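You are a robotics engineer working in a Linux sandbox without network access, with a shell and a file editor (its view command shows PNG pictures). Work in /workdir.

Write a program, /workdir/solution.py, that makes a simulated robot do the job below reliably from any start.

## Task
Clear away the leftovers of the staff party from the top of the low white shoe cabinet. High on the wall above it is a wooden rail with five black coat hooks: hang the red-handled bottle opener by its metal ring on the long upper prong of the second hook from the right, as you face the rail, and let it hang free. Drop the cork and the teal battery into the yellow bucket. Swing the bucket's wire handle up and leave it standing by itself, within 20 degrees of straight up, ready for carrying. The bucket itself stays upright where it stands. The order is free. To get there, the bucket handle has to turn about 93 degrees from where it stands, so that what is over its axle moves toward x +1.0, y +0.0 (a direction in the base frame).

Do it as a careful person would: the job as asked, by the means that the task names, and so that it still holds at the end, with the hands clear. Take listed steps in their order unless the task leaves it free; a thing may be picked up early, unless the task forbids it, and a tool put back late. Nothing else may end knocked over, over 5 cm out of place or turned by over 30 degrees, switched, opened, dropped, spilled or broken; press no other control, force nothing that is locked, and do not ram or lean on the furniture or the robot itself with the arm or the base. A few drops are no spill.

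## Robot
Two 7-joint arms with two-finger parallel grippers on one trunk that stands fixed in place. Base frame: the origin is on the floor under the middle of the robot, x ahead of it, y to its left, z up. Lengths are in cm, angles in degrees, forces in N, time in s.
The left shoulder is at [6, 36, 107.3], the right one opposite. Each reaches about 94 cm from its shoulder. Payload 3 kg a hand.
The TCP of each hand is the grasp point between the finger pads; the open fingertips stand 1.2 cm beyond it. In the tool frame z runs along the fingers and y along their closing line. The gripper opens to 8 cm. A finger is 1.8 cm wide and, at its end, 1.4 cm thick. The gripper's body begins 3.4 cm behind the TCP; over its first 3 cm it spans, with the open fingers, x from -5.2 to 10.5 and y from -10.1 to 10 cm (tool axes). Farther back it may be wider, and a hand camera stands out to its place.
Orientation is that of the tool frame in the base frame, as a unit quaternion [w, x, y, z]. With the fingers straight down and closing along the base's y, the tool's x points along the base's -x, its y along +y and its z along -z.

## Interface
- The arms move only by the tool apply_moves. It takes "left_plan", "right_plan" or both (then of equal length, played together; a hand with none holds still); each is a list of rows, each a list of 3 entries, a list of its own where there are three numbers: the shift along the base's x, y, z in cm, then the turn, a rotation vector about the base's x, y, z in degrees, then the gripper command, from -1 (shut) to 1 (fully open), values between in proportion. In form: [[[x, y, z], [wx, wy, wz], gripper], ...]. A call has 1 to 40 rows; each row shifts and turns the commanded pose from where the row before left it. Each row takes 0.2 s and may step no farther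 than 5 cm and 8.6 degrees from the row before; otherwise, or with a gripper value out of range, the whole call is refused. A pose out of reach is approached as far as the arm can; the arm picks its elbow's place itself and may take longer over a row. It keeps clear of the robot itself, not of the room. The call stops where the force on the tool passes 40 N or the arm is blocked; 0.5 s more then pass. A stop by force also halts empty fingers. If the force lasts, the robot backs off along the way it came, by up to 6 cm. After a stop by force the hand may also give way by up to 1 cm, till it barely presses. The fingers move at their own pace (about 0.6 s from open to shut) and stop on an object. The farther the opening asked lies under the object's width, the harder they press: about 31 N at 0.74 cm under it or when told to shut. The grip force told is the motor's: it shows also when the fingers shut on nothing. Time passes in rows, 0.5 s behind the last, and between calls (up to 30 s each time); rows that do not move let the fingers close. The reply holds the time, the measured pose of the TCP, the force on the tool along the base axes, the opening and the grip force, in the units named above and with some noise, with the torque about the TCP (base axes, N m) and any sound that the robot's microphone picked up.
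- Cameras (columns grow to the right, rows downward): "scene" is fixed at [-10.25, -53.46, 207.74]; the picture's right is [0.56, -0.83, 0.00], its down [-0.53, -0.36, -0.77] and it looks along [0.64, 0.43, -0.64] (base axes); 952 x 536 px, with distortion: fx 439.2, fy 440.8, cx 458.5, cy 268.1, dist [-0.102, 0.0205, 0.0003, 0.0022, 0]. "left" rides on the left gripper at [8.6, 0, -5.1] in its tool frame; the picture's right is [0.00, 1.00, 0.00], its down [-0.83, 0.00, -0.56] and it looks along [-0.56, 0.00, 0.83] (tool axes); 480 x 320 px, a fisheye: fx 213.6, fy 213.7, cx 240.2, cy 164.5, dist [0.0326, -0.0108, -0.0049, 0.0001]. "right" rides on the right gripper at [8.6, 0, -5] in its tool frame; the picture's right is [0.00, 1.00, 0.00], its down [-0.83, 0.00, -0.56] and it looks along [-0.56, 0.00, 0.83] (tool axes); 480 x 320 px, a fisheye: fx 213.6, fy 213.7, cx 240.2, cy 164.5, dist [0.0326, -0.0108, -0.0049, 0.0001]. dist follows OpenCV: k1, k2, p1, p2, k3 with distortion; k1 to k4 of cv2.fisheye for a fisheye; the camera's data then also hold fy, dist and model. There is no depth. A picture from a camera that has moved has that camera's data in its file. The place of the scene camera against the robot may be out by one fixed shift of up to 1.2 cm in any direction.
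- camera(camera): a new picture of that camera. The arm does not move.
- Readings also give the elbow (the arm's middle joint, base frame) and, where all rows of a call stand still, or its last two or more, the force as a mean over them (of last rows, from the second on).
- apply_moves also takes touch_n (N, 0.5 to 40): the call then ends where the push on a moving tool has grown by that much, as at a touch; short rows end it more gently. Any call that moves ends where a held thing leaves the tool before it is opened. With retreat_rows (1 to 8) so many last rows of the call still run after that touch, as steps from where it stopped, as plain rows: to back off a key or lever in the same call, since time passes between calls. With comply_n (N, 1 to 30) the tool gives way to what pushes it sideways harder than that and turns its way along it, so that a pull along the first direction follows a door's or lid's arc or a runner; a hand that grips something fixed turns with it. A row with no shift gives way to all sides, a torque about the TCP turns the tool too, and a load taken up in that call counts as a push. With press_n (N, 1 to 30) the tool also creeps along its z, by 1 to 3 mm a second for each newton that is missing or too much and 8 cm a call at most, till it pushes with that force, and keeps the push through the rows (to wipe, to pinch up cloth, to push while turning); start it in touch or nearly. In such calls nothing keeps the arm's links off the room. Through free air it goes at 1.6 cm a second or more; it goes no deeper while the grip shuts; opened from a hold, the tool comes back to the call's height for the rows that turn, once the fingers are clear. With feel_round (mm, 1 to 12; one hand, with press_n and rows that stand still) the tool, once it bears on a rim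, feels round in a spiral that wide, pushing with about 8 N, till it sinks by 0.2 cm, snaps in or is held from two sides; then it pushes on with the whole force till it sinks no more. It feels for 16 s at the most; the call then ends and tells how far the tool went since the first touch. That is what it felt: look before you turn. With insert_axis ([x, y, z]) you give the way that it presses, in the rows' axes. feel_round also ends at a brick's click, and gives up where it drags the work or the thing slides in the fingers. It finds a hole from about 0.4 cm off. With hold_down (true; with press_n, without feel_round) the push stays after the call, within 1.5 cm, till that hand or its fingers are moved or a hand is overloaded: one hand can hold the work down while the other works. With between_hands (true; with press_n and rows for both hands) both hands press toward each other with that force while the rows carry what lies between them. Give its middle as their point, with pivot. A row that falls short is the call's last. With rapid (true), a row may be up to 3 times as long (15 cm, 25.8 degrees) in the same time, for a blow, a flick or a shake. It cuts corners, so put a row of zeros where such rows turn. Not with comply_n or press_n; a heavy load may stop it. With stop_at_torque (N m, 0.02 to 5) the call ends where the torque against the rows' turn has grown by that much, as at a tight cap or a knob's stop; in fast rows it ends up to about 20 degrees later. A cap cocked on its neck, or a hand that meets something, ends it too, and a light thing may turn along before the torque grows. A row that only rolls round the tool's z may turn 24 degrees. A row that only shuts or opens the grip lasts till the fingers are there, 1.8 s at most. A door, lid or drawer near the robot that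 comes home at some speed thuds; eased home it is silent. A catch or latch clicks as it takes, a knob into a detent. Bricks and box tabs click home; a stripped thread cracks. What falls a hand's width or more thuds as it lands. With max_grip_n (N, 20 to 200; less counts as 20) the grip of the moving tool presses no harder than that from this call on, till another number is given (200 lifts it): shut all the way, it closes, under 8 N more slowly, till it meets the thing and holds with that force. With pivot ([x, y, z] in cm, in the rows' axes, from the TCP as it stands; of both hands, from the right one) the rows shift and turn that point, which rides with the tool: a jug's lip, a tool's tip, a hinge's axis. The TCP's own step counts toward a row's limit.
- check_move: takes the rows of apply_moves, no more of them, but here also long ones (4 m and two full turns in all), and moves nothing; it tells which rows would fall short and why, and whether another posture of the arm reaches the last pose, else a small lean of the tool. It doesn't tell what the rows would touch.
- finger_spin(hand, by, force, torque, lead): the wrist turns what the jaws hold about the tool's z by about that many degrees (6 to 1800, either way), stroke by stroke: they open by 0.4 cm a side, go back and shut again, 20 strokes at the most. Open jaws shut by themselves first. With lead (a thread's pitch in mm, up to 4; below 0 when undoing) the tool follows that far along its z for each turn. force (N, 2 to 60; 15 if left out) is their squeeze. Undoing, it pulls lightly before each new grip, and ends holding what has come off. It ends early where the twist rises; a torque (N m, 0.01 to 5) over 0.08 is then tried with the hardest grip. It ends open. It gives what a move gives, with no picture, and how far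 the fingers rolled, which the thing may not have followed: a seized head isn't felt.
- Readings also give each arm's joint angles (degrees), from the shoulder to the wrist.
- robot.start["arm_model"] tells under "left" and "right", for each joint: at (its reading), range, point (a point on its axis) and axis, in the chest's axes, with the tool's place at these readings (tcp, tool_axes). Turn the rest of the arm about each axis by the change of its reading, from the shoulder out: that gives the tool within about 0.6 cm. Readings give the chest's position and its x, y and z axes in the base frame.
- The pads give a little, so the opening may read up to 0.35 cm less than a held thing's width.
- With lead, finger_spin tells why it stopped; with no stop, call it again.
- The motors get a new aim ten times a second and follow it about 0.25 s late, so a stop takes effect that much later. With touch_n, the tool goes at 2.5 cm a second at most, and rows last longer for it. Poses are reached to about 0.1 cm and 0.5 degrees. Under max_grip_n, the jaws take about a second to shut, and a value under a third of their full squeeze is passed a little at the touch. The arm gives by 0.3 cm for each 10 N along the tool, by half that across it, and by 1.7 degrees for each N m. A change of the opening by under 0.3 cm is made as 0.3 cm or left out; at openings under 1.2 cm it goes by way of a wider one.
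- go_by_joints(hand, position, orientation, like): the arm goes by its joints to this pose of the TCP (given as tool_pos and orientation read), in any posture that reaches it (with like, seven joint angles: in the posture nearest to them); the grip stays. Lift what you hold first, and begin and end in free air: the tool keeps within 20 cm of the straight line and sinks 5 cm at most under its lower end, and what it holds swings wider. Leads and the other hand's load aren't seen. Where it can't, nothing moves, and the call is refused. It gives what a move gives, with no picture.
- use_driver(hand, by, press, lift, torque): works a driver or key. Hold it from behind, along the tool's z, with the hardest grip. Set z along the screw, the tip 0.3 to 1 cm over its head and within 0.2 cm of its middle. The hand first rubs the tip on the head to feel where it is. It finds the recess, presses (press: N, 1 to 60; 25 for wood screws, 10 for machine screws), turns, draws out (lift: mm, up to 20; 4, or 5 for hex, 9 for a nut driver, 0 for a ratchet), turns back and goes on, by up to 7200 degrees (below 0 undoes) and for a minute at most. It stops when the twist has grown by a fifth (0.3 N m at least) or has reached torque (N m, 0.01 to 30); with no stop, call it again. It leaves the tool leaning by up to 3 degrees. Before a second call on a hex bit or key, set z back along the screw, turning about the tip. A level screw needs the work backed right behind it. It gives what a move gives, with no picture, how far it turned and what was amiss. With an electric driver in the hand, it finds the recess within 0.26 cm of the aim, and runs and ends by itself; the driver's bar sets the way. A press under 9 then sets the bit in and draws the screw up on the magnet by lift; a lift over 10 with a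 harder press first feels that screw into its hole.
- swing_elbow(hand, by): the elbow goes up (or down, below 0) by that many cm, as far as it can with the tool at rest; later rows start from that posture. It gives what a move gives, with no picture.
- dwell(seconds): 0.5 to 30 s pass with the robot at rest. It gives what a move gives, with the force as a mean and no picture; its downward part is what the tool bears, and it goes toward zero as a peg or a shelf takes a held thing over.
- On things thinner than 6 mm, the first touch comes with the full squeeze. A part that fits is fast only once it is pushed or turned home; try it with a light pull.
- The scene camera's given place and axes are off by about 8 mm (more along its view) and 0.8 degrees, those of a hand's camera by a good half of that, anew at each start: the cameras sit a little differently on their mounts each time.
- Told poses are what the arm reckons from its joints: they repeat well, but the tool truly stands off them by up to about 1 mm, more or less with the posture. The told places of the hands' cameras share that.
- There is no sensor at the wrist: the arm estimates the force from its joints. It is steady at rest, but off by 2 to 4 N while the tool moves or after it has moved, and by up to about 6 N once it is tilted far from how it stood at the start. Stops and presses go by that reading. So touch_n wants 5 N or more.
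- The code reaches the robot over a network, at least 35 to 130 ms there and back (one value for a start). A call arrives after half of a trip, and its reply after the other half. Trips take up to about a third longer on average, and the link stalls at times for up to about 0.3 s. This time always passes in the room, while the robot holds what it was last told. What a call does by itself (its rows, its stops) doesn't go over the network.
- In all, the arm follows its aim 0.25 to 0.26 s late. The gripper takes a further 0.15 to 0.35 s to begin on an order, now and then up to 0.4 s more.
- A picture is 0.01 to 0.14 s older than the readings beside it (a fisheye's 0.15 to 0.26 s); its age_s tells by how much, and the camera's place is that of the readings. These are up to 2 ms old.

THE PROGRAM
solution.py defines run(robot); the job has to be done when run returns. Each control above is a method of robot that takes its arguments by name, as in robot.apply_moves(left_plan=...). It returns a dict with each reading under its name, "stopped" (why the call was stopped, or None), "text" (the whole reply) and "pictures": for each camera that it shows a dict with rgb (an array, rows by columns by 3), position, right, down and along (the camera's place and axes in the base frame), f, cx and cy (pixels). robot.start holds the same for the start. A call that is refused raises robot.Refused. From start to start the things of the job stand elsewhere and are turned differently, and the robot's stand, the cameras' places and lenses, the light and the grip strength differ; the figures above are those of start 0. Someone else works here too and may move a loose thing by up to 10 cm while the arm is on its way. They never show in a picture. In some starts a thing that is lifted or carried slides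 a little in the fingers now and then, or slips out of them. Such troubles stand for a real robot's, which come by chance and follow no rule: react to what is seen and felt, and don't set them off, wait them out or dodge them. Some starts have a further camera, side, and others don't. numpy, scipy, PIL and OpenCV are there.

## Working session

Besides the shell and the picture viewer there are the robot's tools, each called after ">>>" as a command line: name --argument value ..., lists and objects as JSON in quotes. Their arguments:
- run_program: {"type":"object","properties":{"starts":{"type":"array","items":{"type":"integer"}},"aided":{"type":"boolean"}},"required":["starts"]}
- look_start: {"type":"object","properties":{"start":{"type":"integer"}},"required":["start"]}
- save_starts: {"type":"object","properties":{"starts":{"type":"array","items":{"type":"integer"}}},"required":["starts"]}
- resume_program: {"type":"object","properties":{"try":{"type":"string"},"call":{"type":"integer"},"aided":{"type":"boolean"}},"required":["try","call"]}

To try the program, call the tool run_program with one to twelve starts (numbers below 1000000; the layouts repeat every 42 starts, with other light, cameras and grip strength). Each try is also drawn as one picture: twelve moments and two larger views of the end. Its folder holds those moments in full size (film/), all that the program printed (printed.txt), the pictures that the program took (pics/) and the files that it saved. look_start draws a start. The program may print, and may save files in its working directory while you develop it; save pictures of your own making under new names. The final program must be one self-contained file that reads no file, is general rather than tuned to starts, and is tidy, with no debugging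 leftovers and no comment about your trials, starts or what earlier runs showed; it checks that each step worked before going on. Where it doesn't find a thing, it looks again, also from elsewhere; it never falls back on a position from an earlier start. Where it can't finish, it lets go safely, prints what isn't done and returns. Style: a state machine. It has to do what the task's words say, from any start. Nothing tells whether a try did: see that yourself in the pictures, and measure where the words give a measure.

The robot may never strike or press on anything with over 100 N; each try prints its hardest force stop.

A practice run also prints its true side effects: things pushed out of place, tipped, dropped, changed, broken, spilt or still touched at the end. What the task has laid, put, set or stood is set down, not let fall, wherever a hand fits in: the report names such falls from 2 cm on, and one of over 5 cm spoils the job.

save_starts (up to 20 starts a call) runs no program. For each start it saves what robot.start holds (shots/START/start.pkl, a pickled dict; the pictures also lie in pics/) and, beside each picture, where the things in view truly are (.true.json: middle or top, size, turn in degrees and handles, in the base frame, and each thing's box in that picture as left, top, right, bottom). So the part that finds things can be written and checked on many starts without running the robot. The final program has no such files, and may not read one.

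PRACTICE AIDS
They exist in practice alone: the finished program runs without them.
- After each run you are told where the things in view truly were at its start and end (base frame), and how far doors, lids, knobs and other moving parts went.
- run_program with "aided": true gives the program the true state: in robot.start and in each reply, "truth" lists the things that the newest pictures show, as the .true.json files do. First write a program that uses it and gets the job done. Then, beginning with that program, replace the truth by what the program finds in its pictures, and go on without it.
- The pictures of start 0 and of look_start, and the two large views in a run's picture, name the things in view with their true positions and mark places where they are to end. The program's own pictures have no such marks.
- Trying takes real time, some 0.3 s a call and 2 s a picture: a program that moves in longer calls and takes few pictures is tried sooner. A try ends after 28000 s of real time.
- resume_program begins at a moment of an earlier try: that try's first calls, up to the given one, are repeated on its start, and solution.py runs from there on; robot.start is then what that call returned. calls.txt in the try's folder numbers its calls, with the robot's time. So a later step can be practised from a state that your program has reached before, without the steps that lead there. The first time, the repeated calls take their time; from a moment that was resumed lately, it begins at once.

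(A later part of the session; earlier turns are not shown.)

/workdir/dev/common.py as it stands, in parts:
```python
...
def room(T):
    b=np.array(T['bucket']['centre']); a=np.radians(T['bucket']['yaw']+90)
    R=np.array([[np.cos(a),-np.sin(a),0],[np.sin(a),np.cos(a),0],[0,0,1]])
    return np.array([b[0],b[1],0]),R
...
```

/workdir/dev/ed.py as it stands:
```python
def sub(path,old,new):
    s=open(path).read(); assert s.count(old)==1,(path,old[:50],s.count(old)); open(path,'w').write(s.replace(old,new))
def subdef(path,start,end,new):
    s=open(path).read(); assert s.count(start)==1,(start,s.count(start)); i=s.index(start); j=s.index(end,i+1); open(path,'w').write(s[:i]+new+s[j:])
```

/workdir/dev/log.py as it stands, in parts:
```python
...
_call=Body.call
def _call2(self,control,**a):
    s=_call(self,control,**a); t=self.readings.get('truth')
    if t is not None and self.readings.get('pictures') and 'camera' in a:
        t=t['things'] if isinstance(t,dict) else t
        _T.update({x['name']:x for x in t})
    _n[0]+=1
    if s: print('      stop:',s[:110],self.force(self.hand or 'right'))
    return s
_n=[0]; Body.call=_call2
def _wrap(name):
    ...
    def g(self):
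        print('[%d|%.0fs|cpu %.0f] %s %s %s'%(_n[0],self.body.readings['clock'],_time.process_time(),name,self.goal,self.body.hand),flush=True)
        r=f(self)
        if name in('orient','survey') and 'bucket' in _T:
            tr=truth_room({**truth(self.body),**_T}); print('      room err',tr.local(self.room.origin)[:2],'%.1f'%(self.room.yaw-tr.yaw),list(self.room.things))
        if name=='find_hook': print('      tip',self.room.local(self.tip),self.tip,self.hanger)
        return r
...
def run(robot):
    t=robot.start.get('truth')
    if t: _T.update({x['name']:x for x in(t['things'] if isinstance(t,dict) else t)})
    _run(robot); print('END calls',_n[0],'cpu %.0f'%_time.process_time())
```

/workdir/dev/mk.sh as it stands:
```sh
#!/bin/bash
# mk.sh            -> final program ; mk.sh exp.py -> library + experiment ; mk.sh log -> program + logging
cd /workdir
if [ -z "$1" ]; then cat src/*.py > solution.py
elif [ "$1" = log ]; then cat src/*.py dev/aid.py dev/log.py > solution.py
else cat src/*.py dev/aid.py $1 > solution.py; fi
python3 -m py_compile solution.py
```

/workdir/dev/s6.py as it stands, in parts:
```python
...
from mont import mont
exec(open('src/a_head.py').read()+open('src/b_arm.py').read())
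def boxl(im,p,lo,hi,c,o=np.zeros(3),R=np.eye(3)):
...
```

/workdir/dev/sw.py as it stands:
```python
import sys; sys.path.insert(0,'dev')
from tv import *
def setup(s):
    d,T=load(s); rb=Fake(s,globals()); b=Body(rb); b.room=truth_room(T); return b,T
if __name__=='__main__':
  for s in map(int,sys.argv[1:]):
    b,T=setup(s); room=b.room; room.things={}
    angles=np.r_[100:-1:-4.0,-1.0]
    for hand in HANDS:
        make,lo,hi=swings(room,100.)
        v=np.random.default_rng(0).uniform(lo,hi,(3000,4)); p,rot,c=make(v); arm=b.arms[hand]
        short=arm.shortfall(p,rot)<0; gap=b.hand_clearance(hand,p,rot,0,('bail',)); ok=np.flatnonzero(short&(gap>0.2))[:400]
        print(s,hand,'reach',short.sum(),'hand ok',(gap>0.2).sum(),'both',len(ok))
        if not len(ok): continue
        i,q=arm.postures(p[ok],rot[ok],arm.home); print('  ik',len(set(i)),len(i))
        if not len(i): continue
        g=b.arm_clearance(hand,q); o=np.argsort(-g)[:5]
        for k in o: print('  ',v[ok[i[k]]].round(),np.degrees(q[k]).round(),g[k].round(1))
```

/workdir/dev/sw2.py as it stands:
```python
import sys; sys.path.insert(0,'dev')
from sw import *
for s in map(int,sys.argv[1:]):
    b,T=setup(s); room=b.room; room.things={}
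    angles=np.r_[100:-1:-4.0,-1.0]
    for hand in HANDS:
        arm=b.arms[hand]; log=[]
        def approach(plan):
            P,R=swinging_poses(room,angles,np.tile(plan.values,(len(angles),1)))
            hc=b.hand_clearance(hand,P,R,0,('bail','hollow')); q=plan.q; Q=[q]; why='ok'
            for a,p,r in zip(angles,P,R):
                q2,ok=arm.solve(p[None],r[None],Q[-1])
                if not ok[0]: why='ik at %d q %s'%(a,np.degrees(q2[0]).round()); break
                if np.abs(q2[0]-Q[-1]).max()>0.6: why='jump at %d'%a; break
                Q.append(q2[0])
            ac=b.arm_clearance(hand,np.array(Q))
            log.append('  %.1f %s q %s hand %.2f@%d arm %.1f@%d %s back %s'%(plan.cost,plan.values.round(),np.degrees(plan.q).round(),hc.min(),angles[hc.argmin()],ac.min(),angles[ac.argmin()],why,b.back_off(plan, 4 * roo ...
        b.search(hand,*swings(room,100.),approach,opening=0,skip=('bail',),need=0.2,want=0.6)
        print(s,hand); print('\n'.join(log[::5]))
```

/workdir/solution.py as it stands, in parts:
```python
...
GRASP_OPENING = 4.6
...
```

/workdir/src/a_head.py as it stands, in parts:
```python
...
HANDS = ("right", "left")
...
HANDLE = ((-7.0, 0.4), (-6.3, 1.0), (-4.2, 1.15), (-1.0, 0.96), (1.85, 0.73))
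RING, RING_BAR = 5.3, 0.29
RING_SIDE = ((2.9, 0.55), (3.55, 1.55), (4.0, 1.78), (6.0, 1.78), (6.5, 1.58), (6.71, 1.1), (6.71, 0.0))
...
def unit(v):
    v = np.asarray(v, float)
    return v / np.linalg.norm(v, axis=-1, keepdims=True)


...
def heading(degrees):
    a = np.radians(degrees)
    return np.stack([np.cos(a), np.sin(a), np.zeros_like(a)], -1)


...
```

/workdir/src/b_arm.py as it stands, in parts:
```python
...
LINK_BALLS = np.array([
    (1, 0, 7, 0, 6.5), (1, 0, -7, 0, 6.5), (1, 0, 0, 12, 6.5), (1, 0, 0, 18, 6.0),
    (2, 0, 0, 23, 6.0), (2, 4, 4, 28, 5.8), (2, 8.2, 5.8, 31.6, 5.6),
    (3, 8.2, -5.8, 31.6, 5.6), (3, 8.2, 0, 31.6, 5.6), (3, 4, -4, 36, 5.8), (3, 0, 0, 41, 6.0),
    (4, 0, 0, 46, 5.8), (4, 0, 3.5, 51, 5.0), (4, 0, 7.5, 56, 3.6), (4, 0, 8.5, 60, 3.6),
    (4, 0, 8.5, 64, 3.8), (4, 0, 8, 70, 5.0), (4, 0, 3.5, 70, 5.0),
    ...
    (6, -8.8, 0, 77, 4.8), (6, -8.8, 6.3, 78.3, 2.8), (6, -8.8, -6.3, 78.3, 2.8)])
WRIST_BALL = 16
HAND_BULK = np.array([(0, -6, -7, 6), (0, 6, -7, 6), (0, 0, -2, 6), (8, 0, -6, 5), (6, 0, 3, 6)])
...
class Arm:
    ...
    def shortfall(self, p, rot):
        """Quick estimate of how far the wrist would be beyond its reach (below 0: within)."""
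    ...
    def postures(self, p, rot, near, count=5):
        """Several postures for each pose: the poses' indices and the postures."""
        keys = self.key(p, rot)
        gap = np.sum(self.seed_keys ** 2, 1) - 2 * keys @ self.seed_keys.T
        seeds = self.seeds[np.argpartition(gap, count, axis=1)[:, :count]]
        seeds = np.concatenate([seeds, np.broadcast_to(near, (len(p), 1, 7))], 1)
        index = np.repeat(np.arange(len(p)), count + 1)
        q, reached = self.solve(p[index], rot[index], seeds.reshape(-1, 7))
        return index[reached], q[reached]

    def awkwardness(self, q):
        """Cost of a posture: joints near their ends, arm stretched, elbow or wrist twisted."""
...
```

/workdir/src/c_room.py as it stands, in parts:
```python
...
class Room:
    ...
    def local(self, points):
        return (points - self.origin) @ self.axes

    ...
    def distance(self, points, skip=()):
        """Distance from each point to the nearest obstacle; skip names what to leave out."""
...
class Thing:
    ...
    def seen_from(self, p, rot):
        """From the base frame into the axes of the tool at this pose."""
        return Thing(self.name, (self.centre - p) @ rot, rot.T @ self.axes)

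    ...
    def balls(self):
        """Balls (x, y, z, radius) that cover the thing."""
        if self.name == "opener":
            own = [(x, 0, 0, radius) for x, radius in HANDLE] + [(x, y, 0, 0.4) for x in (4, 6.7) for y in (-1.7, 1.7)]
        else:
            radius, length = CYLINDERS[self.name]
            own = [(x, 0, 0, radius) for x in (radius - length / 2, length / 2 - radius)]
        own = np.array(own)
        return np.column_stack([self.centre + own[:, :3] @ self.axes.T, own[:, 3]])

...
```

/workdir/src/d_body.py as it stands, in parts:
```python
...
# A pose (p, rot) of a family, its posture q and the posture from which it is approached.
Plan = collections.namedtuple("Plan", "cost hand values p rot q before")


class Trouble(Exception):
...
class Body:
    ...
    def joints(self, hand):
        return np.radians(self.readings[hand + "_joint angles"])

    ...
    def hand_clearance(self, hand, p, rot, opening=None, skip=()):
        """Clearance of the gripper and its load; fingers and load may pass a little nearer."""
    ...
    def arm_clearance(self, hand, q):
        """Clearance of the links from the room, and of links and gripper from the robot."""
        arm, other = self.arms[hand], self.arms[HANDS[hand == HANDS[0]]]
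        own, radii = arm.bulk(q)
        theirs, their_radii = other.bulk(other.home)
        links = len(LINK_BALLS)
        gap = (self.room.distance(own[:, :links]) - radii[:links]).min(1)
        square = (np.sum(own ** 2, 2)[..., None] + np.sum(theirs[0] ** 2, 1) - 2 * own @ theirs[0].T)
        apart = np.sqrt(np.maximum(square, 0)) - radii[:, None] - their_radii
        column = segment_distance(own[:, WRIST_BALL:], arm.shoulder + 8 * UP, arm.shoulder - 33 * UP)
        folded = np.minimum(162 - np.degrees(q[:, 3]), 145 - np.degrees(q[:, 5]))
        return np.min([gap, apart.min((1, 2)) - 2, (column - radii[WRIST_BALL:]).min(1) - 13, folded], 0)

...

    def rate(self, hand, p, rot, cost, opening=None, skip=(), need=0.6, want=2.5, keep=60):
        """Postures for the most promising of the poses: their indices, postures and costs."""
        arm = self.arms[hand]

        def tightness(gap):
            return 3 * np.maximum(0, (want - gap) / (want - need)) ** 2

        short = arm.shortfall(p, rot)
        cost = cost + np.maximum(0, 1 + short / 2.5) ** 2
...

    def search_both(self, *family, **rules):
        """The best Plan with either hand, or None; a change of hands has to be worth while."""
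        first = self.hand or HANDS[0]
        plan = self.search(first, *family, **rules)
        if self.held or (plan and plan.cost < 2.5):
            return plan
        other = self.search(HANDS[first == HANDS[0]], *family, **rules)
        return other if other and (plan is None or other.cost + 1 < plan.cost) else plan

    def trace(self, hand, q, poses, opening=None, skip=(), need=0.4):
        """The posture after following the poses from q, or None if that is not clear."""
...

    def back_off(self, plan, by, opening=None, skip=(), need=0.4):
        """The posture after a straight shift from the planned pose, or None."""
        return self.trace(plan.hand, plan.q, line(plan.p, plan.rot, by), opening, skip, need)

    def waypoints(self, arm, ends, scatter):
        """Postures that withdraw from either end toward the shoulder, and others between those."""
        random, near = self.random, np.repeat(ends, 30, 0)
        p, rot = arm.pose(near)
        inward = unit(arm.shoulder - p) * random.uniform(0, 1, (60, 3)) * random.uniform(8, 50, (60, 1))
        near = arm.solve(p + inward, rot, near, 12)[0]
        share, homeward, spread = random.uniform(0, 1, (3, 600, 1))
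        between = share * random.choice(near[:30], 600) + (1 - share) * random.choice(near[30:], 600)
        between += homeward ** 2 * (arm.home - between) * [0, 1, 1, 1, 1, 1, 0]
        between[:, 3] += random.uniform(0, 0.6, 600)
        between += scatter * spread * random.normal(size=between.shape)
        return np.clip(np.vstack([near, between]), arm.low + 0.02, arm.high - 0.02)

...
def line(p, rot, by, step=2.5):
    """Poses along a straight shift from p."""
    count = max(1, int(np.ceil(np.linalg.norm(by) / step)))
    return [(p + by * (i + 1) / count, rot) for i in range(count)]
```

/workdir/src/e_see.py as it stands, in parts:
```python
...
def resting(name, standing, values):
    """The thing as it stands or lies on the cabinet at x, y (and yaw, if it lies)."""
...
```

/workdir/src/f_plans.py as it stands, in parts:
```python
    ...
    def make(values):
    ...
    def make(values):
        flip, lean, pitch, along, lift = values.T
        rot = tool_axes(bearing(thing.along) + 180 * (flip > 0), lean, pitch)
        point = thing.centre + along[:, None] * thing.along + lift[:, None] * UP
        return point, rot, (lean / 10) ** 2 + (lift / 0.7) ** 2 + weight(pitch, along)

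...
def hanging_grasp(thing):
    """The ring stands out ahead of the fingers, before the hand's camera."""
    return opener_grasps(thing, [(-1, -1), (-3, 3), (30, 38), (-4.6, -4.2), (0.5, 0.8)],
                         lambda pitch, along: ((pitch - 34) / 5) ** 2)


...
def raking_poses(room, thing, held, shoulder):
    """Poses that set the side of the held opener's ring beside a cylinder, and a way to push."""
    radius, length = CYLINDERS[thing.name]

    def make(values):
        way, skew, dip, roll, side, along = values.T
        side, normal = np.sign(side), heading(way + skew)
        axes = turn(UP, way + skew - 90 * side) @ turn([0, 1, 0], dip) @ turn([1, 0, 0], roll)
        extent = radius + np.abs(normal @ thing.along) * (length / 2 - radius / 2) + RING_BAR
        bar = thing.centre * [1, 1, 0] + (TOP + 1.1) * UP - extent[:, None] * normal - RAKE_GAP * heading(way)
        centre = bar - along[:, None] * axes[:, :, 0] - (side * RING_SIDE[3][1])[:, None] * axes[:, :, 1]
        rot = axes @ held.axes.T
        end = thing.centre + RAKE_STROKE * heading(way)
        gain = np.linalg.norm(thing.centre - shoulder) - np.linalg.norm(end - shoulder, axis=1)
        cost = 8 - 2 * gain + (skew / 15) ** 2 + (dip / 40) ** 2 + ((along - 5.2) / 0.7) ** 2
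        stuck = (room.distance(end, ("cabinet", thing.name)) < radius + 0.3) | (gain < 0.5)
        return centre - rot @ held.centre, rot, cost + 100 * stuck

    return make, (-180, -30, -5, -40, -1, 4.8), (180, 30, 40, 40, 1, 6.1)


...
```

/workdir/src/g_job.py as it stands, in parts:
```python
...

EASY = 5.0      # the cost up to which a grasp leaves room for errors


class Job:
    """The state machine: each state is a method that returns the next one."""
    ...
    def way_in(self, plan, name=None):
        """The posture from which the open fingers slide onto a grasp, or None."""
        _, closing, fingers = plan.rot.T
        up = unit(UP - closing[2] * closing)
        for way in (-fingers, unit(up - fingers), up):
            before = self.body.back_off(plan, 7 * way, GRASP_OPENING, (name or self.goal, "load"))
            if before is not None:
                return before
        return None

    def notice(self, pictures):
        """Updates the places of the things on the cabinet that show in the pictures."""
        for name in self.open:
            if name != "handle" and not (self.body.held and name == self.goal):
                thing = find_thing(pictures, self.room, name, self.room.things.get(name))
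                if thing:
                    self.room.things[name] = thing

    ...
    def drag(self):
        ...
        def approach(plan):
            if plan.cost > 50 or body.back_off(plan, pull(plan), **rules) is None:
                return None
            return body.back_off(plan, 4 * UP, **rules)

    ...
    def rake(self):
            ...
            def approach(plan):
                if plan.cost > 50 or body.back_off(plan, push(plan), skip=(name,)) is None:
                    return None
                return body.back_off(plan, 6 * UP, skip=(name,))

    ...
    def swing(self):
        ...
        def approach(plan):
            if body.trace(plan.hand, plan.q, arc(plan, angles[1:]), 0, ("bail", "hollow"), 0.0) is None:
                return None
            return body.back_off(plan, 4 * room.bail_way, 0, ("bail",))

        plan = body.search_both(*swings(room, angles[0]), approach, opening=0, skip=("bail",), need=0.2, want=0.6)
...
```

```bash
cd /workdir && export OMP_NUM_THREADS=1 OPENBLAS_NUM_THREADS=1; python3 - <<'E'
import sys; sys.path.insert(0,'dev')
from ed import *
sub('src/d_body.py','''        links = len(LINK_BALLS)
        gap = (self.room.distance(own[:, :links]) - radii[:links]).min(1)
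''','''        links = slice(SHOULDER_BALLS, len(LINK_BALLS))
        gap = (self.room.distance(own[:, links]) - radii[links]).min(1)
''')
sub('src/b_arm.py','WRIST_BALL = 16','SHOULDER_BALLS, WRIST_BALL = 2, 16      # the balls that stay in place; the first of the wrist')
E
(python3 dev/sim.py 0 1 2 3 4 8 9 10 11 12 13 14 15 17 18 19 20 21 > /tmp/a.txt 2>&1 &  python3 dev/sim.py 22 23 24 26 27 28 29 30 31 32 33 34 35 38 39 41 > /tmp/b.txt 2>&1; wait); cat /tmp/a.txt /tmp/b.txt | cut -c1-330
```

```text
0 ok 23s cylinR:0.1 droppR:0.7 cylinR:1.0 droppR:0.7 openeR:3.6 threaR:1.4 swingR:0.9
1 ok 25s cylinR:0.2 droppR:0.7 cylinR:1.0 droppR:0.7 openeR:- openeR:4.3 openeL:- LAY_DOWN layinR:3.0 openeR:3.6 threaR:1.8 swingR:0.9
2 ok 30s cylinR:3.9 cylinL:2.2 droppL:0.7 cylinL:- cylinR:1.2 droppR:1.9 openeR:- openeR:3.4 openeL:3.5 LAY_DOWN layinR:3.1 openeR:3.5 threaR:1.3 swingR:0.6
3 ok 21s cylinR:0.1 droppR:0.7 cylinR:1.0 droppR:0.7 openeR:3.8 threaR:1.4 swingR:1.0
4 ok 37s cylinR:- cylinL:9.8 droppL:0.8 cylinL:3.6 cylinR:1.2 droppR:1.8 openeR:- openeR:- openeL:- DRAG draggR:1.1 openeR:- openeR:3.4 openeL:- LAY_DOWN layinR:3.1 openeR:3.5 threaR:1.3 swingR:0.6
8 ok 20s cylinR:- cylinL:0.2 droppL:0.7 cylinL:1.0 droppL:0.7 openeL:- openeL:3.7 openeR:- LAY_DOWN layinL:3.3 openeL:3.6 threaL:1.4 swingL:0.9
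9 ok 24s cylinR:0.1 droppR:0.7 cylinR:2.9 cylinL:- droppR:0.7 openeR:- openeR:4.7 openeL:- LAY_DOWN layinR:3.2 openeR:3.6 threaR:1.4 swingR:0.9
10 ok 23s cylinR:0.1 droppR:1.7 cylinR:1.4 droppR:1.9 openeR:3.6 threaR:1.5 swingR:0.6
11 ok 24s cylinR:0.1 droppR:0.6 cylinR:1.0 droppR:0.7 openeR:3.6 threaR:1.2 swingR:0.9
12 ok 29s cylinR:0.1 droppR:1.8 cylinR:3.1 cylinL:- droppR:2.1 openeR:- openeR:- openeL:- DRAG draggR:1.2 openeR:- openeR:3.7 openeL:- LAY_DOWN layinR:3.1 openeR:3.5 threaR:1.3 swingR:0.6
13 ok 22s cylinR:- cylinL:0.3 droppL:0.8 cylinL:1.0 droppL:0.7 openeL:3.7 threaL:1.8 swingL:0.8
14 ok 20s cylinR:0.1 droppR:1.8 cylinR:1.0 droppR:1.7 openeR:4.1 threaR:1.5 swingR:0.6
15 ok 20s cylinR:4.1 cylinL:- droppR:0.7 cylinR:1.0 droppR:0.7 openeR:3.6 threaR:1.2 swingR:0.9
17 ok 18s cylinR:0.1 droppR:0.6 cylinR:1.0 droppR:0.6 openeR:- openeR:3.6 openeL:- LAY_DOWN layinR:3.2 openeR:3.5 threaR:1.2 swingR:1.0
18 ok 23s cylinR:0.1 droppR:0.7 cylinR:0.9 droppR:0.6 openeR:- openeR:5.1 openeL:- LAY_DOWN layinR:3.2 openeR:3.5 threaR:1.2 swingR:0.9
19 ok 27s cylinR:0.1 droppR:0.7 cylinR:1.0 droppR:0.7 openeR:- openeR:3.4 openeL:- LAY_DOWN layinR:3.2 openeR:3.5 threaR:1.3 swingR:0.9
20 ok 28s cylinR:0.1 droppR:1.1 cylinR:0.9 droppR:0.9 openeR:- openeR:- openeL:- DRAG draggR:1.6 openeR:- openeR:3.6 openeL:- LAY_DOWN layinR:3.4 openeR:3.5 threaR:1.2 swingR:0.6
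21 ok 24s cylinR:0.1 droppR:0.8 cylinR:2.3 droppR:0.7 openeR:4.1 threaR:1.5 swingR:0.9
22 ok 28s cylinR:- cylinL:0.8 droppL:0.8 cylinL:1.1 droppL:0.7 openeL:4.2 threaL:1.5 swingL:3.5 swingR:-
23 ok 25s cylinR:- cylinL:0.3 droppL:0.7 cylinL:1.0 droppL:0.8 openeL:4.0 threaL:1.4 swingL:0.9
24 ok 27s cylinR:0.1 droppR:1.8 cylinR:2.1 droppR:2.0 openeR:- openeR:8.3 openeL:- LAY_DOWN layinR:3.4 openeR:3.5 threaR:1.2 swingR:0.7
26 ok 23s cylinR:0.1 droppR:0.7 cylinR:1.2 droppR:0.7 openeR:- openeR:3.4 openeL:- LAY_DOWN layinR:3.3 openeR:3.5 threaR:1.2 swingR:1.0
27 OPEN ['handle'] 53s EyesR:- cylinL:4.2 cylinR:- droppL:0.8 cylinL:1.9 droppL:0.8 openeL:- openeL:3.3 openeR:- LAY_DOWN layinL:3.3 openeL:3.6 threaL:1.4 swingL:- swingR:- !the handle is out of reach! RECOVER swingL:- swingR:- !the handle is out of reach! RECOVER swingL:- swingR:- !the handle is out of reach! RECOVER swingL:- s
28 ok 31s cylinR:2.9 cylinL:1.7 droppL:0.7 cylinL:- cylinR:1.2 droppR:1.9 openeR:- openeR:4.6 openeL:- LAY_DOWN layinR:3.2 openeR:3.5 threaR:1.3 swingR:0.6
29 ok 24s cylinR:6.0 cylinL:- droppR:0.7 cylinR:1.1 droppR:0.6 openeR:- openeR:3.4 openeL:- LAY_DOWN layinR:3.2 openeR:3.6 threaR:1.4 swingR:0.9
30 ok 25s cylinR:0.2 droppR:0.7 cylinR:6.0 cylinL:- droppR:0.8 openeR:- openeR:3.4 openeL:- LAY_DOWN layinR:3.4 openeR:3.6 threaR:1.4 swingR:0.6
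31 ok 27s cylinR:0.8 droppR:0.7 cylinR:4.2 cylinL:- droppR:0.7 openeR:- openeR:4.0 openeL:- LAY_DOWN layinR:3.2 openeR:3.6 threaR:1.4 swingR:0.9
32 ok 30s cylinR:5.7 cylinL:- droppR:2.0 cylinR:1.2 droppR:1.9 openeR:- openeR:3.3 openeL:- LAY_DOWN layinR:3.1 openeR:3.5 threaR:1.3 swingR:0.6
33 ok 20s cylinR:0.1 droppR:2.0 cylinR:1.0 droppR:2.0 openeR:4.7 threaR:1.5 swingR:0.7
34 ok 32s cylinR:- cylinL:0.3 droppL:0.6 cylinL:1.0 droppL:0.7 openeL:- openeL:3.5 openeR:- LAY_DOWN layinL:3.3 openeL:3.6 threaL:1.3 swingL:0.9
35 ok 23s cylinR:0.1 droppR:0.7 cylinR:1.2 droppR:0.7 openeR:4.3 threaR:1.1 swingR:0.8
38 ok 21s cylinR:3.0 cylinL:- droppR:0.7 cylinR:1.0 droppR:0.8 openeR:4.3 threaR:1.1 swingR:0.8
39 ok 23s cylinR:0.2 droppR:1.9 cylinR:1.0 droppR:1.9 openeR:3.9 threaR:1.4 swingR:0.6
41 ok 28s cylinR:0.1 droppR:1.8 cylinR:1.0 droppR:2.0 openeR:- openeR:3.9 openeL:5.9 LAY_DOWN layinR:3.3 openeR:3.5 threaR:1.2 swingR:0.6
```

```bash
cd /workdir && export OMP_NUM_THREADS=1 OPENBLAS_NUM_THREADS=1; python3 - <<'E'
import sys; sys.path.insert(0,'dev')
from ed import *
subdef('src/d_body.py','    def rate(','    def search_both','''    def rate(self, hand, p, rot, cost, near, opening=None, skip=(), need=0.6, want=2.5, keep=60):
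        """Postures for the most promising of the poses: their indices, postures and costs."""
        arm = self.arms[hand]

        def tightness(gap, need, want):
            lack = np.clip((want - gap) / (want - need), 0, 1)
            return 3 * lack ** 2 + (gap < need) * (BARRED + 30 * (need - gap))

        short = arm.shortfall(p, rot)
        cost = cost + np.maximum(0, 1 + short / 2.5) ** 2
        index = np.flatnonzero(short < 0)
        index = index[np.argsort(cost[index])[:2500]]
        if not len(index):
            return []
        cost[index] += tightness(self.hand_clearance(hand, p[index], rot[index], opening, skip), need, want)
        index = index[np.argsort(cost[index])]
        allowed = index[keep:][cost[index[keep:]] < BARRED]
        index = np.r_[index[:keep], self.random.permutation(allowed)[:keep]]
        which, q = arm.postures(p[index], rot[index], near[index])
        if not len(which):
            return []
        total = (cost[index[which]] + tightness(self.arm_clearance(hand, q), need + 0.3, 5.0)
                 + arm.awkwardness(q) + 0.12 * np.linalg.norm(q - self.joints(hand), axis=1))
        return list(zip(index[which], q, total))

    def search(self, hand, make, low, high, approach=lambda plan: plan.q, count=5000, **rules):
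        """The best pose of a family: make(values) gives positions, axes and costs.

        Draws values between low and high, then again and again round the best ones. approach(plan)
        gives the posture to come from, or None to turn the pose down. Returns a Plan, or None.
        """
        low, high, found = np.array(low, float), np.array(high, float), []
        for stage, spread in enumerate((0.2, 0.12, 0.05, 0.1, 0.05, 0.03, 0.02)[:count]):
            if found:
                parents = [found[i] for i in self.random.integers(min(25, len(found)), size=700)]
                values = np.array([plan.values for plan in parents])
                values = np.clip(values + spread * (high - low) * self.random.normal(size=values.shape), low, high)
                near = np.array([plan.q for plan in parents]) + spread * self.random.normal(size=(700, 7))
            else:
                values = self.random.uniform(low, high, (count * (1 + stage), len(low)))
                near = np.tile(self.joints(hand), (len(values), 1))
            p, rot, cost = make(values)
            found += [Plan(total, hand, values[i], p[i], rot[i], q, None)
                      for i, q, total in self.rate(hand, p, rot, cost, near, **rules)]
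            found.sort(key=lambda plan: plan.cost)
            if stage >= 2 and not (found and EASY < found[0].cost < 3 * BARRED):
                break
        found = [plan for plan in found if plan.cost < BARRED]
        for rank in np.unique(np.geomspace(1, len(found), 70).astype(int)) if found else ():
            before = approach(found[rank - 1])
            if before is not None:
                return found[rank - 1]._replace(before=before)
        return None

''')
sub('src/d_body.py','''Plan = collections.namedtuple("Plan", "cost hand values p rot q before")
''','''Plan = collections.namedtuple("Plan", "cost hand values p rot q before")
EASY, BARRED = 5.0, 100.0       # costs up to which a pose leaves room for errors, from which it is ruled out
''')
sub('src/g_job.py','EASY = 5.0      # the cost up to which a grasp leaves room for errors\n\n\n','')
sub('src/g_job.py','if plan.cost > 50 or body.back_off(plan, pull','if body.back_off(plan, pull')
sub('src/g_job.py','if plan.cost > 50 or body.back_off(plan, push','if body.back_off(plan, push')
sub('src/b_arm.py','np.broadcast_to(near, (len(p), 1, 7))','near[:, None]')
sub('src/b_arm.py','''"""Several postures for each pose: the poses' indices and the postures."""''','''"""Several postures for each pose, one of them from near: the poses' indices and the postures."""''')
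s=open('src/f_plans.py').read().replace('100 * ~','BARRED * ~').replace('100 * stuck','BARRED * stuck'); open('src/f_plans.py','w').write(s)
sub('src/g_job.py','''            return body.back_off(plan, 4 * room.bail_way, 0, ("bail",))
''','''            return body.back_off(plan, 3.5 * unit(room.bail_way - plan.rot[:, 2]), 0, ("bail",))
''')
E
(python3 dev/sim.py 4 6 22 27 8 13 30 > /tmp/a.txt 2>&1 &  python3 dev/sim.py 36 40 16 20 37 1 29 > /tmp/b.txt 2>&1; wait); cat /tmp/a.txt /tmp/b.txt | cut -c1-430
```

```text
4 ok 34s cylinR:- cylinL:12.0 droppL:0.9 cylinL:3.5 cylinR:1.2 droppR:1.9 openeR:- openeR:- openeL:- DRAG draggR:1.1 openeR:- openeR:3.4 openeL:- LAY_DOWN layinR:3.1 openeR:3.5 threaR:1.3 swingR:0.6
6 ok 31s cylinR:- cylinL:0.5 droppL:0.9 cylinL:1.0 droppL:0.8 openeL:- openeL:8.4 openeR:- LAY_DOWN layinL:3.6 openeL:3.7 threaL:1.4 swingL:2.5 swingR:-
22 ok 36s cylinR:- cylinL:0.8 droppL:0.9 cylinL:1.2 droppL:0.9 openeL:4.2 threaL:1.4 swingL:- swingR:- !the handle is out of reach! RECOVER swingL:2.9 swingR:-
27 ok 31s EyesR:- cylinL:4.7 cylinR:- droppL:0.9 cylinL:1.8 droppL:0.8 openeL:- openeL:3.7 openeR:- LAY_DOWN layinL:3.3 openeL:3.6 threaL:1.4 swingL:2.9 swingR:-
8 ok 19s cylinR:- cylinL:0.2 droppL:0.8 cylinL:1.1 droppL:0.8 openeL:- openeL:4.9 openeR:- LAY_DOWN layinL:3.3 openeL:3.6 threaL:1.4 swingL:0.9
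13 ok 26s cylinR:- cylinL:0.4 droppL:0.8 cylinL:1.2 droppL:0.8 openeL:3.7 threaL:1.8 swingL:0.9
30 ok 21s cylinR:0.2 droppR:0.9 cylinR:5.8 cylinL:- droppR:0.9 openeR:- openeR:3.4 openeL:- LAY_DOWN layinR:3.4 openeR:3.6 threaR:1.3 swingR:0.6
36 OPEN ['battery'] 36s cylinR:- cylinL:- PUT_OFF cylinR:1.0 droppR:1.7 openeR:- openeR:5.9 openeL:- LAY_DOWN layinR:3.1 openeR:3.5 cylinR:- rakinR:- threaR:1.3 cylinR:- cylinL:- PUT_OFF cylinR:- cylinL:- PUT_OFF cylinR:- cylinL:- PUT_OFF cylinR:- cylinL:- PUT_OFF swingR:0.6
40 ok 28s cylinL:0.9 droppL:0.9 cylinL:- cylinR:- PUT_OFF openeL:4.4 cylinL:- rakinL:4.6 [ -6.  -21.1] cylinL:4.5 threaL:1.4 cylinL:4.4 cylinR:- droppL:0.8 swingL:1.0
16 ok 38s EyesL:8.5 cylinR:0.1 droppR:0.8 cylinR:1.1 droppR:0.8 openeR:- openeR:- openeL:- DRAG draggR:2.2 openeR:- openeR:3.8 openeL:- LAY_DOWN layinR:2.8 openeR:3.6 threaR:1.6 swingR:0.9
20 ok 21s cylinR:0.1 droppR:1.0 cylinR:0.9 droppR:1.0 openeR:- openeR:- openeL:- DRAG draggR:1.6 openeR:- openeR:3.4 openeL:- LAY_DOWN layinR:3.4 openeR:3.5 threaR:1.2 swingR:0.7
37 ok 25s cylinR:0.1 droppR:0.7 cylinR:1.1 droppR:0.7 openeR:- openeR:- openeL:- DRAG draggR:6.5 draggL:- openeR:- openeR:5.6 openeL:- LAY_DOWN layinR:3.4 openeR:3.6 threaR:1.4 swingR:1.0
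1 ok 23s cylinR:0.4 droppR:0.7 cylinR:1.2 droppR:0.7 openeR:- openeR:5.5 openeL:- LAY_DOWN layinR:3.0 openeR:3.6 threaR:1.6 swingR:1.3
29 ok 26s cylinR:6.0 cylinL:- droppR:0.8 cylinR:1.0 droppR:0.7 openeR:- openeR:3.5 openeL:- LAY_DOWN layinR:3.2 openeR:3.6 threaR:1.3 swingR:0.9
```

```bash
cd /workdir && export OMP_NUM_THREADS=1 OPENBLAS_NUM_THREADS=1; sed -i 's/4 \* room.bail_way, 0/3.5 * unit(room.bail_way - plan.rot[:, 2]), 0/; s/log\[::5\]/log[::3]/; s/for hand in HANDS/for hand in ("left",)/' dev/sw2.py; python3 dev/sw2.py 22
```

```text
22 left
  2.3 [35. 64.  9. -0.] q [  67.   51.  -40.  154. -112.   28.   24.] hand 0.57@76 arm -0.7@56 ok back False
  2.4 [33. 68. 10.  0.] q [  83.   64.  -47.  151. -108.   14. -148.] hand 0.56@76 arm 2.3@88 ok back False
  2.4 [32. 71.  9.  0.] q [  84.   64.  -47.  152. -108.   15. -148.] hand 0.56@76 arm 2.2@88 ok back False
  2.5 [34. 66.  8.  0.] q [  77.   58.  -44.  152. -113.   21. -148.] hand 0.56@76 arm 2.3@88 ok back False
  2.5 [33. 70. 11.  0.] q [  79.   60.  -46.  152. -105.   17. -155.] hand 0.57@76 arm 2.4@88 ok back False
  2.5 [29. 71. 11.  0.] q [  81.   61.  -44.  153. -100.   20. -156.] hand 0.56@76 arm 1.9@88 ok back False
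  2.5 [35. 67. 11.  0.] q [  78.   59.  -46.  152. -108.   17. -154.] hand 0.57@76 arm 2.5@88 ok back False
  2.5 [32. 72. 12.  0.] q [  84.   65.  -48.  152. -103.   12. -153.] hand 0.57@76 arm 2.3@88 ok back False
  2.5 [30. 70.  9.  0.] q [  87.   67.  -47.  151. -105.   13. -148.] hand 0.56@76 arm 2.1@88 ok back False
  2.5 [32. 66. 11.  0.] q [  85.   66.  -48.  151. -104.   12. -152.] hand 0.56@76 arm 2.3@88 ok back False
  2.6 [33. 68. 10.  0.] q [  94.   78.  -50.  146. -120.   -0. -128.] hand 0.56@76 arm 2.3@88 ok back False
  2.6 [34. 70. 14.  0.] q [  89.   71.  -51.  150. -100.    3. -154.] hand 0.57@76 arm 2.5@88 ok back False
  2.7 [29. 66. 11.  0.] q [  81.   61.  -44.  153.  -98.   21. -158.] hand 0.56@76 arm 1.4@64 ok back False
  2.8 [35. 63. 10. -0.] q [  92.   76.  -49.  144. -133.   -1.   65.] hand 0.57@76 arm 2.5@88 ok back False
  3.0 [38. 61.  7.  0.] q [  73.   55.  -44.  152. -122.   20. -145.] hand 0.58@76 arm 2.3@88 ok back False
  3.4 [29. 68. 14.  0.] q [  84.   63.  -46.  153.  -88.   17. -166.] hand 0.56@76 arm 1.0@88 ik at 4 q [  59.   51.  -85.  136. -125.  -33. -194.] back False
  3.8 [38. 89. 15. -0.] q [  85.   68.  -52.  149. -106.    1.   26.] hand 0.63@76 arm 2.9@88 ik at 24 q [  56.   39.  -74.  134. -148.  -33.    7.] back False
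  4.3 [31. 71.  4.  0.] q [  94.   75.  -46.  149. -122.    9. -124.] hand 0.55@76 arm 0.5@92 ok back False
```

```bash
cd /workdir && export OMP_NUM_THREADS=1 OPENBLAS_NUM_THREADS=1; python3 - <<'E'
import sys; sys.path.insert(0,'dev')
from ed import *
subdef('src/d_body.py','    def back_off(','    def waypoints','''    def back_off(self, plan, shifts, opening=None, skip=(), need=0.4):
        """The posture after the first of the straight shifts from the planned pose that is clear, or None."""
        for by in np.atleast_2d(shifts):
            q = self.trace(plan.hand, plan.q, line(plan.p, plan.rot, by), opening, skip, need)
            if q is not None:
                return q
        return None

''')
subdef('src/g_job.py','        for way in (-fingers, unit(up - fingers), up):','    def notice','''        ways = np.array([-fingers, unit(up - fingers), up])
        return self.body.back_off(plan, 7 * ways, GRASP_OPENING, (name or self.goal, "load"))

''')
sub('src/g_job.py','''            return body.back_off(plan, 3.5 * unit(room.bail_way - plan.rot[:, 2]), 0, ("bail",))
''','''            ways = [unit(room.bail_way - plan.rot[:, 2])] + [heading(seen[0] + veer) for veer in (55, -55, 80, -80)]
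            return body.back_off(plan, np.array(ways) * [[4], [5], [5], [7], [7]], 0, ("bail",))
''')
E
cat > dev/rk.py <<'E'
import sys; sys.path.insert(0,'dev')
from sw import *
s=int(sys.argv[1]); name=sys.argv[2]; b,T=setup(s); room=b.room; op=room.things.pop('opener'); th=room.things[name]; room.things={name:th}
print(room.local(th.centre),th.centre)
rest=resting('opener',False,[60,0,0])
for pitch,along in((34,-4.4),(42,-5.6)):
  p,rot,_=hanging_grasp(rest)[0](np.array([[-1,0,pitch,along,0.65]])); b.held=rest.seen_from(p[0],rot[0])
  for hand in HANDS:
    arm=b.arms[hand]; make,lo,hi=raking_poses(room,th,b.held,arm.shoulder)
    v=np.random.default_rng(0).uniform(lo,hi,(100000,6)); p,rot,c=make(v); sh=arm.shortfall(p,rot); ok=np.flatnonzero((c<100)&(sh<3))
    gap=b.hand_clearance(hand,p[ok],rot[ok],2.2,(name,)); print(hand,(c<100).sum(),len(ok),(gap>0.45).sum())
    if len(ok):
        sc=np.minimum(gap-0.45,-sh[ok])
        for k in np.argsort(-sc)[:3]: print('   ',v[ok[k]].round(1),'short %.1f gap %.1f cost %.1f'%(sh[ok[k]],gap[k],c[ok[k]]))
    pl=b.search(hand,make,lo,hi,opening=2.2,skip=(name,),need=0.45,want=1.0); print('  plan',pl and (pl.cost,pl.values.round(1)))
E
python3 dev/rk.py 36 battery;  python3 dev/sim.py 22 27
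```

```text
[-1.5  -2.95 52.4 ] [78.1  6.9 52.4]
right 40183 4004 0
    [-89.3  27.8   9.   37.3  -1.    5.3] short -0.5 gap 0.4 cost 7.5
    [-90.1  26.8   7.8  36.1  -0.8   5.7] short -0.6 gap 0.4 cost 7.6
    [-88.7  27.7  11.8  33.   -0.1   4.9] short -0.4 gap 0.1 cost 7.8
  plan None
left 42510 11851 8
    [91.5  1.1  8.9  3.7  0.5  6. ] short -3.2 gap 0.7 cost 6.2
    [100.6 -12.2   7.7   4.4   0.8   6. ] short -3.4 gap 0.7 cost 5.9
    [93.3  2.  18.   0.5  1.   5.9] short -3.5 gap 0.6 cost 6.0
  plan (np.float64(8.096384202563804), array([95.3, -3.2, 13.2,  1.1,  0.7,  5.9]))
right 40183 5595 1
    [-88.7  27.7  11.8  33.   -0.1   4.9] short -1.3 gap 0.7 cost 7.8
    [-87.   25.8   5.8  18.6  -0.8   5.6] short -0.4 gap 0.4 cost 7.6
    [-89.3  27.8   9.   37.3  -1.    5.3] short -1.4 gap 0.3 cost 7.5
  plan (np.float64(8.576095128268342), array([-87.7,  23. ,  11.8,  39. ,  -0.7,   5.6]))
left 42510 12478 16
    [91.5  1.1  8.9  3.7  0.5  6. ] short -4.0 gap 0.7 cost 6.2
    [94.6 -3.5  6.6 -5.3  0.2  5.8] short -3.7 gap 0.7 cost 5.4
    [100.6 -12.2   7.7   4.4   0.8   6. ] short -4.1 gap 0.7 cost 5.9
  plan (np.float64(10.761248347965209), array([86.7, 10.9, 27.3,  1.8,  0.2,  5.8]))
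22 ok 21s cylinR:- cylinL:0.8 droppL:0.9 cylinL:1.2 droppL:0.9 openeL:4.2 threaL:1.4 swingL:2.4
27 ok 18s EyesR:- cylinL:4.7 cylinR:- droppL:0.9 cylinL:1.8 droppL:0.8 openeL:- openeL:3.7 openeR:- LAY_DOWN layinL:3.3 openeL:3.6 threaL:1.4 swingL:2.3
```

```bash
cd /workdir && export OMP_NUM_THREADS=1 OPENBLAS_NUM_THREADS=1; python3 - <<'E'
import sys; sys.path.insert(0,'dev')
from ed import *
sub('src/c_room.py','own = [(x, 0, 0, radius) for x, radius in HANDLE] + [(x, y, 0, 0.4) for x in (4, 6.7) for y in (-1.7, 1.7)]','''own = [(x, 0, 0, radius) for x, radius in HANDLE]
            own += [(x, side * y, 0, RING_BAR) for x, y in RING_SIDE[2:-1] for side in (-1, 1)]''')
sub('src/f_plans.py','(-180, -30, -5, -40, -1, 4.8), (180, 30, 40, 40, 1, 6.1)','(-180, -36, -5, -50, -1, 4.8), (180, 36, 40, 50, 1, 6.1)')
sub('src/f_plans.py','(skew / 15) ** 2','(skew / 18) ** 2')
# logging goes to a file
s=open('dev/log.py').read()
s=s.replace("_T={}\n","""_T={}
_print=print; _lf=open('log.txt','w'); _brief=[]
def print(*a,**k):
    _print(*a,file=_lf,flush=True); t=' '.join(map(str,a))
    if t[0] not in ' [': _print(t[:150])
""",1)
s=s.replace("    s=_call(self,control,**a); t=","    try: s=_call(self,control,**a)\n    except Trouble: print('      refused',np.degrees(self.joints(self.hand or 'right')).round(),np.round(a.get('like',0))); raise\n    t=")
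s=s.replace("        r=f(self)\n","        if name in('put_off','drag','lay_down','let_go'): _brief.append(name)\n        r=f(self)\n")
s=s.replace("print('END calls',_n[0],'cpu %.0f'%_time.process_time())","print('END cpu %.0f'%_time.process_time(),*_brief)")
open('dev/log.py','w').write(s)
E
python3 dev/sim.py 36; dev/mk.sh log
```

```text
36 ok 38s cylinR:- cylinL:- PUT_OFF cylinR:1.0 droppR:1.7 openeR:- openeR:5.9 openeL:- LAY_DOWN layinR:3.1 openeR:3.5 cylinR:- rakinR:11.1 [-1.3 -7.9] cylinR:- rakinR:5.8 [ -1.5 -12.9] cylinR:- rakinR:5.2 [ -1.9 -17.9] cylinR:6.6 rakinR:4.9 [ -2.8 -22.8] cylinR:2.8 threaR:1.2 cylinR:2.9 cylinL:- droppR:2.1 swingR:0.5
```

>>> run_program --starts '[5,7,36,40,4,22]' --aided true

```text
start 5: the program ran to its end; ended at 325 s after 193 calls; force stops 0; side effects: none; picture: runs/013_start5/film.png
truly, at the start (base frame, cm): bottle opener middle [81.4, -34.1, 51.2], turned -90.0 degrees; battery middle [76.5, -22.7, 52.4], turned -124.0 degrees; bucket middle [70.0, 5.0, 63.2], turned -90.0 degrees; cork middle [69.3, -37.8, 51.7], turned -26.0 degrees; bucket handle middle [56.7, 5.0, 73.8], turned to 93.0 degrees (shut 93.0, open -93.0); key cabinet door middle [60.1, 59.8, 148.0], turned to 0.0 degrees (shut 0.0, open 105.0)
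truly, at the end (base frame, cm): bottle opener middle [77.2, -24.6, 161.1], turned -14.0 degrees; battery middle [67.9, 9.4, 51.7], turned -135.0 degrees; bucket middle [70.3, 5.0, 63.2], turned -90.0 degrees; cork middle [76.2, 7.1, 52.1], turned -176.0 degrees; bucket handle middle [70.0, 5.0, 87.8], turned to 1.5 degrees (shut 93.0, open -93.0); key cabinet door middle [60.1, 59.8, 148.0], turned to 0.0 degrees (shut 0.0, open 105.0)
truly, parts that move: bucket handle turns from 93 (shut) to -93 (open) degrees: 93 at the start, 1.5 to 93 on the way, 1.5 at the end; key cabinet door turns from 0 (shut) to 105 (open) degrees: 0 at the start, 0 to 0 on the way, 0 at the end; shoe cabinet flap turns from 0 (shut) to 90 (open) degrees: -0 at the start, -0 to -0 on the way, -0 at the end
hang: stopped (right hand): the held thing left the tool; the commanded pose is now the measured one
END cpu 39 drag lay_down

start 7: the program ran to its end; ended at 316 s after 190 calls; force stops 0; side effects: none; picture: runs/013_start7/film.png
truly, at the start (base frame, cm): bottle opener middle [78.2, -38.2, 51.2], turned -70.0 degrees; fourth coat hooks hook top [79.5, -29.0, 166.8], turned -90.0 degrees; battery middle [60.0, -27.9, 52.4], turned -177.0 degrees; bucket middle [70.0, 0.0, 63.2], turned -90.0 degrees; cork middle [58.6, -48.8, 51.7], turned -170.0 degrees; bucket handle middle [56.7, 0.0, 73.8], turned to 93.0 degrees (shut 93.0, open -93.0); key cabinet door middle [60.1, 54.8, 148.0], turned to 0.0 degrees (shut 0.0, open 105.0)
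truly, at the end (base frame, cm): bottle opener middle [77.0, -29.5, 161.0], turned -18.0 degrees; fourth coat hooks hook top [79.5, -29.0, 166.8], turned -90.0 degrees; battery middle [69.7, 0.3, 52.8], turned 114.0 degrees; bucket middle [70.3, 0.0, 63.2], turned -90.0 degrees; cork middle [62.3, 1.3, 51.5], turned -96.0 degrees; bucket handle middle [70.2, 0.0, 87.8], turned to 0.6 degrees (shut 93.0, open -93.0); key cabinet door middle [60.1, 54.8, 148.0], turned to 0.0 degrees (shut 0.0, open 105.0)
truly, parts that move: bucket handle turns from 93 (shut) to -93 (open) degrees: 93 at the start, 0.6 to 93 on the way, 0.6 at the end; key cabinet door turns from 0 (shut) to 105 (open) degrees: 0 at the start, 0 to 0 on the way, 0 at the end; shoe cabinet flap turns from 0 (shut) to 90 (open) degrees: -0 at the start, -0 to -0 on the way, -0 at the end
drop: stopped (right hand): the held thing left the tool; the commanded pose is now the measured one
END cpu 41 drag lay_down

start 36: the program ran to its end; ended at 331 s after 196 calls; force stops 0; side effects: none; picture: runs/013_start36/film.png
truly, at the start (base frame, cm): bottle opener middle [71.6, -6.3, 51.2], turned -148.0 degrees; fourth coat hooks hook top [74.5, -4.0, 166.8], turned -90.0 degrees; battery middle [78.1, 6.9, 52.4], turned 11.0 degrees; bucket middle [65.0, 25.0, 63.2], turned -90.0 degrees; cork middle [58.4, -5.1, 51.7], turned -171.0 degrees; bucket handle middle [51.7, 25.0, 73.8], turned to 93.0 degrees (shut 93.0, open -93.0)
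truly, at the end (base frame, cm): bottle opener middle [71.7, -4.1, 161.2], turned -5.0 degrees; fourth coat hooks hook top [74.5, -4.0, 166.8], turned -90.0 degrees; battery middle [78.1, 6.9, 52.4], turned 11.0 degrees; bucket middle [65.7, 25.0, 63.2], turned -90.0 degrees; cork middle [67.5, 30.4, 51.5], turned -29.0 degrees; bucket handle middle [65.2, 25.0, 87.8], turned to 2.0 degrees (shut 93.0, open -93.0)
truly, parts that move: bucket handle turns from 93 (shut) to -93 (open) degrees: 93 at the start, 2 to 93 on the way, 2 at the end; shoe cabinet flap turns from 0 (shut) to 90 (open) degrees: -0 at the start, -0 to -0 on the way, -0 at the end
Not done: the battery is not in the bucket.
END cpu 42 put_off lay_down put_off put_off put_off put_off

start 40: the program ran to its end; ended at 343 s after 198 calls; force stops 0; side effects: none; picture: runs/013_start40/film.png
truly, at the start (base frame, cm): bottle opener middle [69.3, 15.1, 51.2], turned -28.0 degrees; fourth coat hooks hook top [76.7, 35.7, 166.8], turned -45.0 degrees; battery middle [69.1, 37.7, 52.4], turned 80.0 degrees; bucket middle [49.5, 49.5, 63.2], turned -45.0 degrees; cork middle [84.5, 26.2, 51.7], turned -95.0 degrees; bucket handle middle [40.1, 40.1, 73.8], turned to 93.0 degrees (shut 93.0, open -93.0)
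truly, at the end (base frame, cm): bottle opener middle [74.6, 33.8, 161.4], turned 45.0 degrees; fourth coat hooks hook top [76.7, 35.7, 166.8], turned -45.0 degrees; battery middle [55.0, 50.0, 51.7], turned 90.0 degrees; bucket middle [49.7, 49.7, 63.2], turned -45.0 degrees; cork middle [44.4, 49.0, 51.5], turned -79.0 degrees; bucket handle middle [49.7, 49.7, 87.8], turned to -0.0 degrees (shut 93.0, open -93.0)
truly, parts that move: bucket handle turns from 93 (shut) to -93 (open) degrees: 93 at the start, -0 to 93 on the way, -0 at the end; shoe cabinet flap turns from 0 (shut) to 90 (open) degrees: -0 at the start, -0 to -0 on the way, -0 at the end
reach: the battery is no longer where it was
END cpu 41 put_off

start 4: the program ran to its end; ended at 365 s after 223 calls; force stops 0; side effects: none; picture: runs/013_start4/film.png
truly, at the start (base frame, cm): bottle opener middle [74.3, -15.1, 51.2], turned 116.0 degrees; fourth coat hooks hook top [74.5, -4.0, 166.8], turned -90.0 degrees; battery middle [74.6, 6.2, 52.4], turned -163.0 degrees; bucket middle [65.0, 25.0, 63.2], turned -90.0 degrees; cork middle [64.5, -11.2, 51.7], turned -96.0 degrees; bucket handle middle [51.7, 25.0, 73.8], turned to 93.0 degrees (shut 93.0, open -93.0)
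truly, at the end (base frame, cm): bottle opener middle [72.2, -4.6, 161.2], turned -15.0 degrees; fourth coat hooks hook top [74.5, -4.0, 166.8], turned -90.0 degrees; battery middle [66.8, 17.5, 51.7], turned -65.0 degrees; bucket middle [65.0, 24.8, 63.2], turned -91.0 degrees; cork middle [71.5, 29.4, 51.5], turned 135.0 degrees; bucket handle middle [64.8, 24.8, 87.8], turned to 0.8 degrees (shut 93.0, open -93.0)
truly, parts that move: bucket handle turns from 93 (shut) to -93 (open) degrees: 93 at the start, 0.8 to 93 on the way, 0.8 at the end; shoe cabinet flap turns from 0 (shut) to 90 (open) degrees: -0 at the start, -0 to -0 on the way, -0 at the end
reach: the battery is no longer where it was
END cpu 43 drag lay_down

start 22: the program ran to its end; ended at 272 s after 160 calls; force stops 0; side effects: none; picture: runs/013_start22/film.png
truly, at the start (base frame, cm): bottle opener middle [76.8, 20.8, 51.2], turned -14.0 degrees; fourth coat hooks hook top [73.2, 39.2, 166.8], turned -45.0 degrees; battery middle [55.0, 37.8, 52.4], turned -29.0 degrees; bucket middle [46.0, 53.0, 63.2], turned -45.0 degrees; cork middle [57.7, 30.8, 51.7], turned 58.0 degrees; bucket handle middle [36.6, 43.6, 73.8], turned to 93.0 degrees (shut 93.0, open -93.0)
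truly, at the end (base frame, cm): bottle opener middle [71.3, 37.1, 161.2], turned 40.0 degrees; fourth coat hooks hook top [73.2, 39.2, 166.8], turned -45.0 degrees; bucket middle [46.6, 53.6, 63.2], turned -46.0 degrees; bucket handle middle [46.4, 53.4, 87.8], turned to 1.1 degrees (shut 93.0, open -93.0)
truly, parts that move: bucket handle turns from 93 (shut) to -93 (open) degrees: 93 at the start, 1.1 to 93 on the way, 1.1 at the end; shoe cabinet flap turns from 0 (shut) to 90 (open) degrees: -0 at the start, -0 to -0 on the way, -0 at the end
END cpu 30
```

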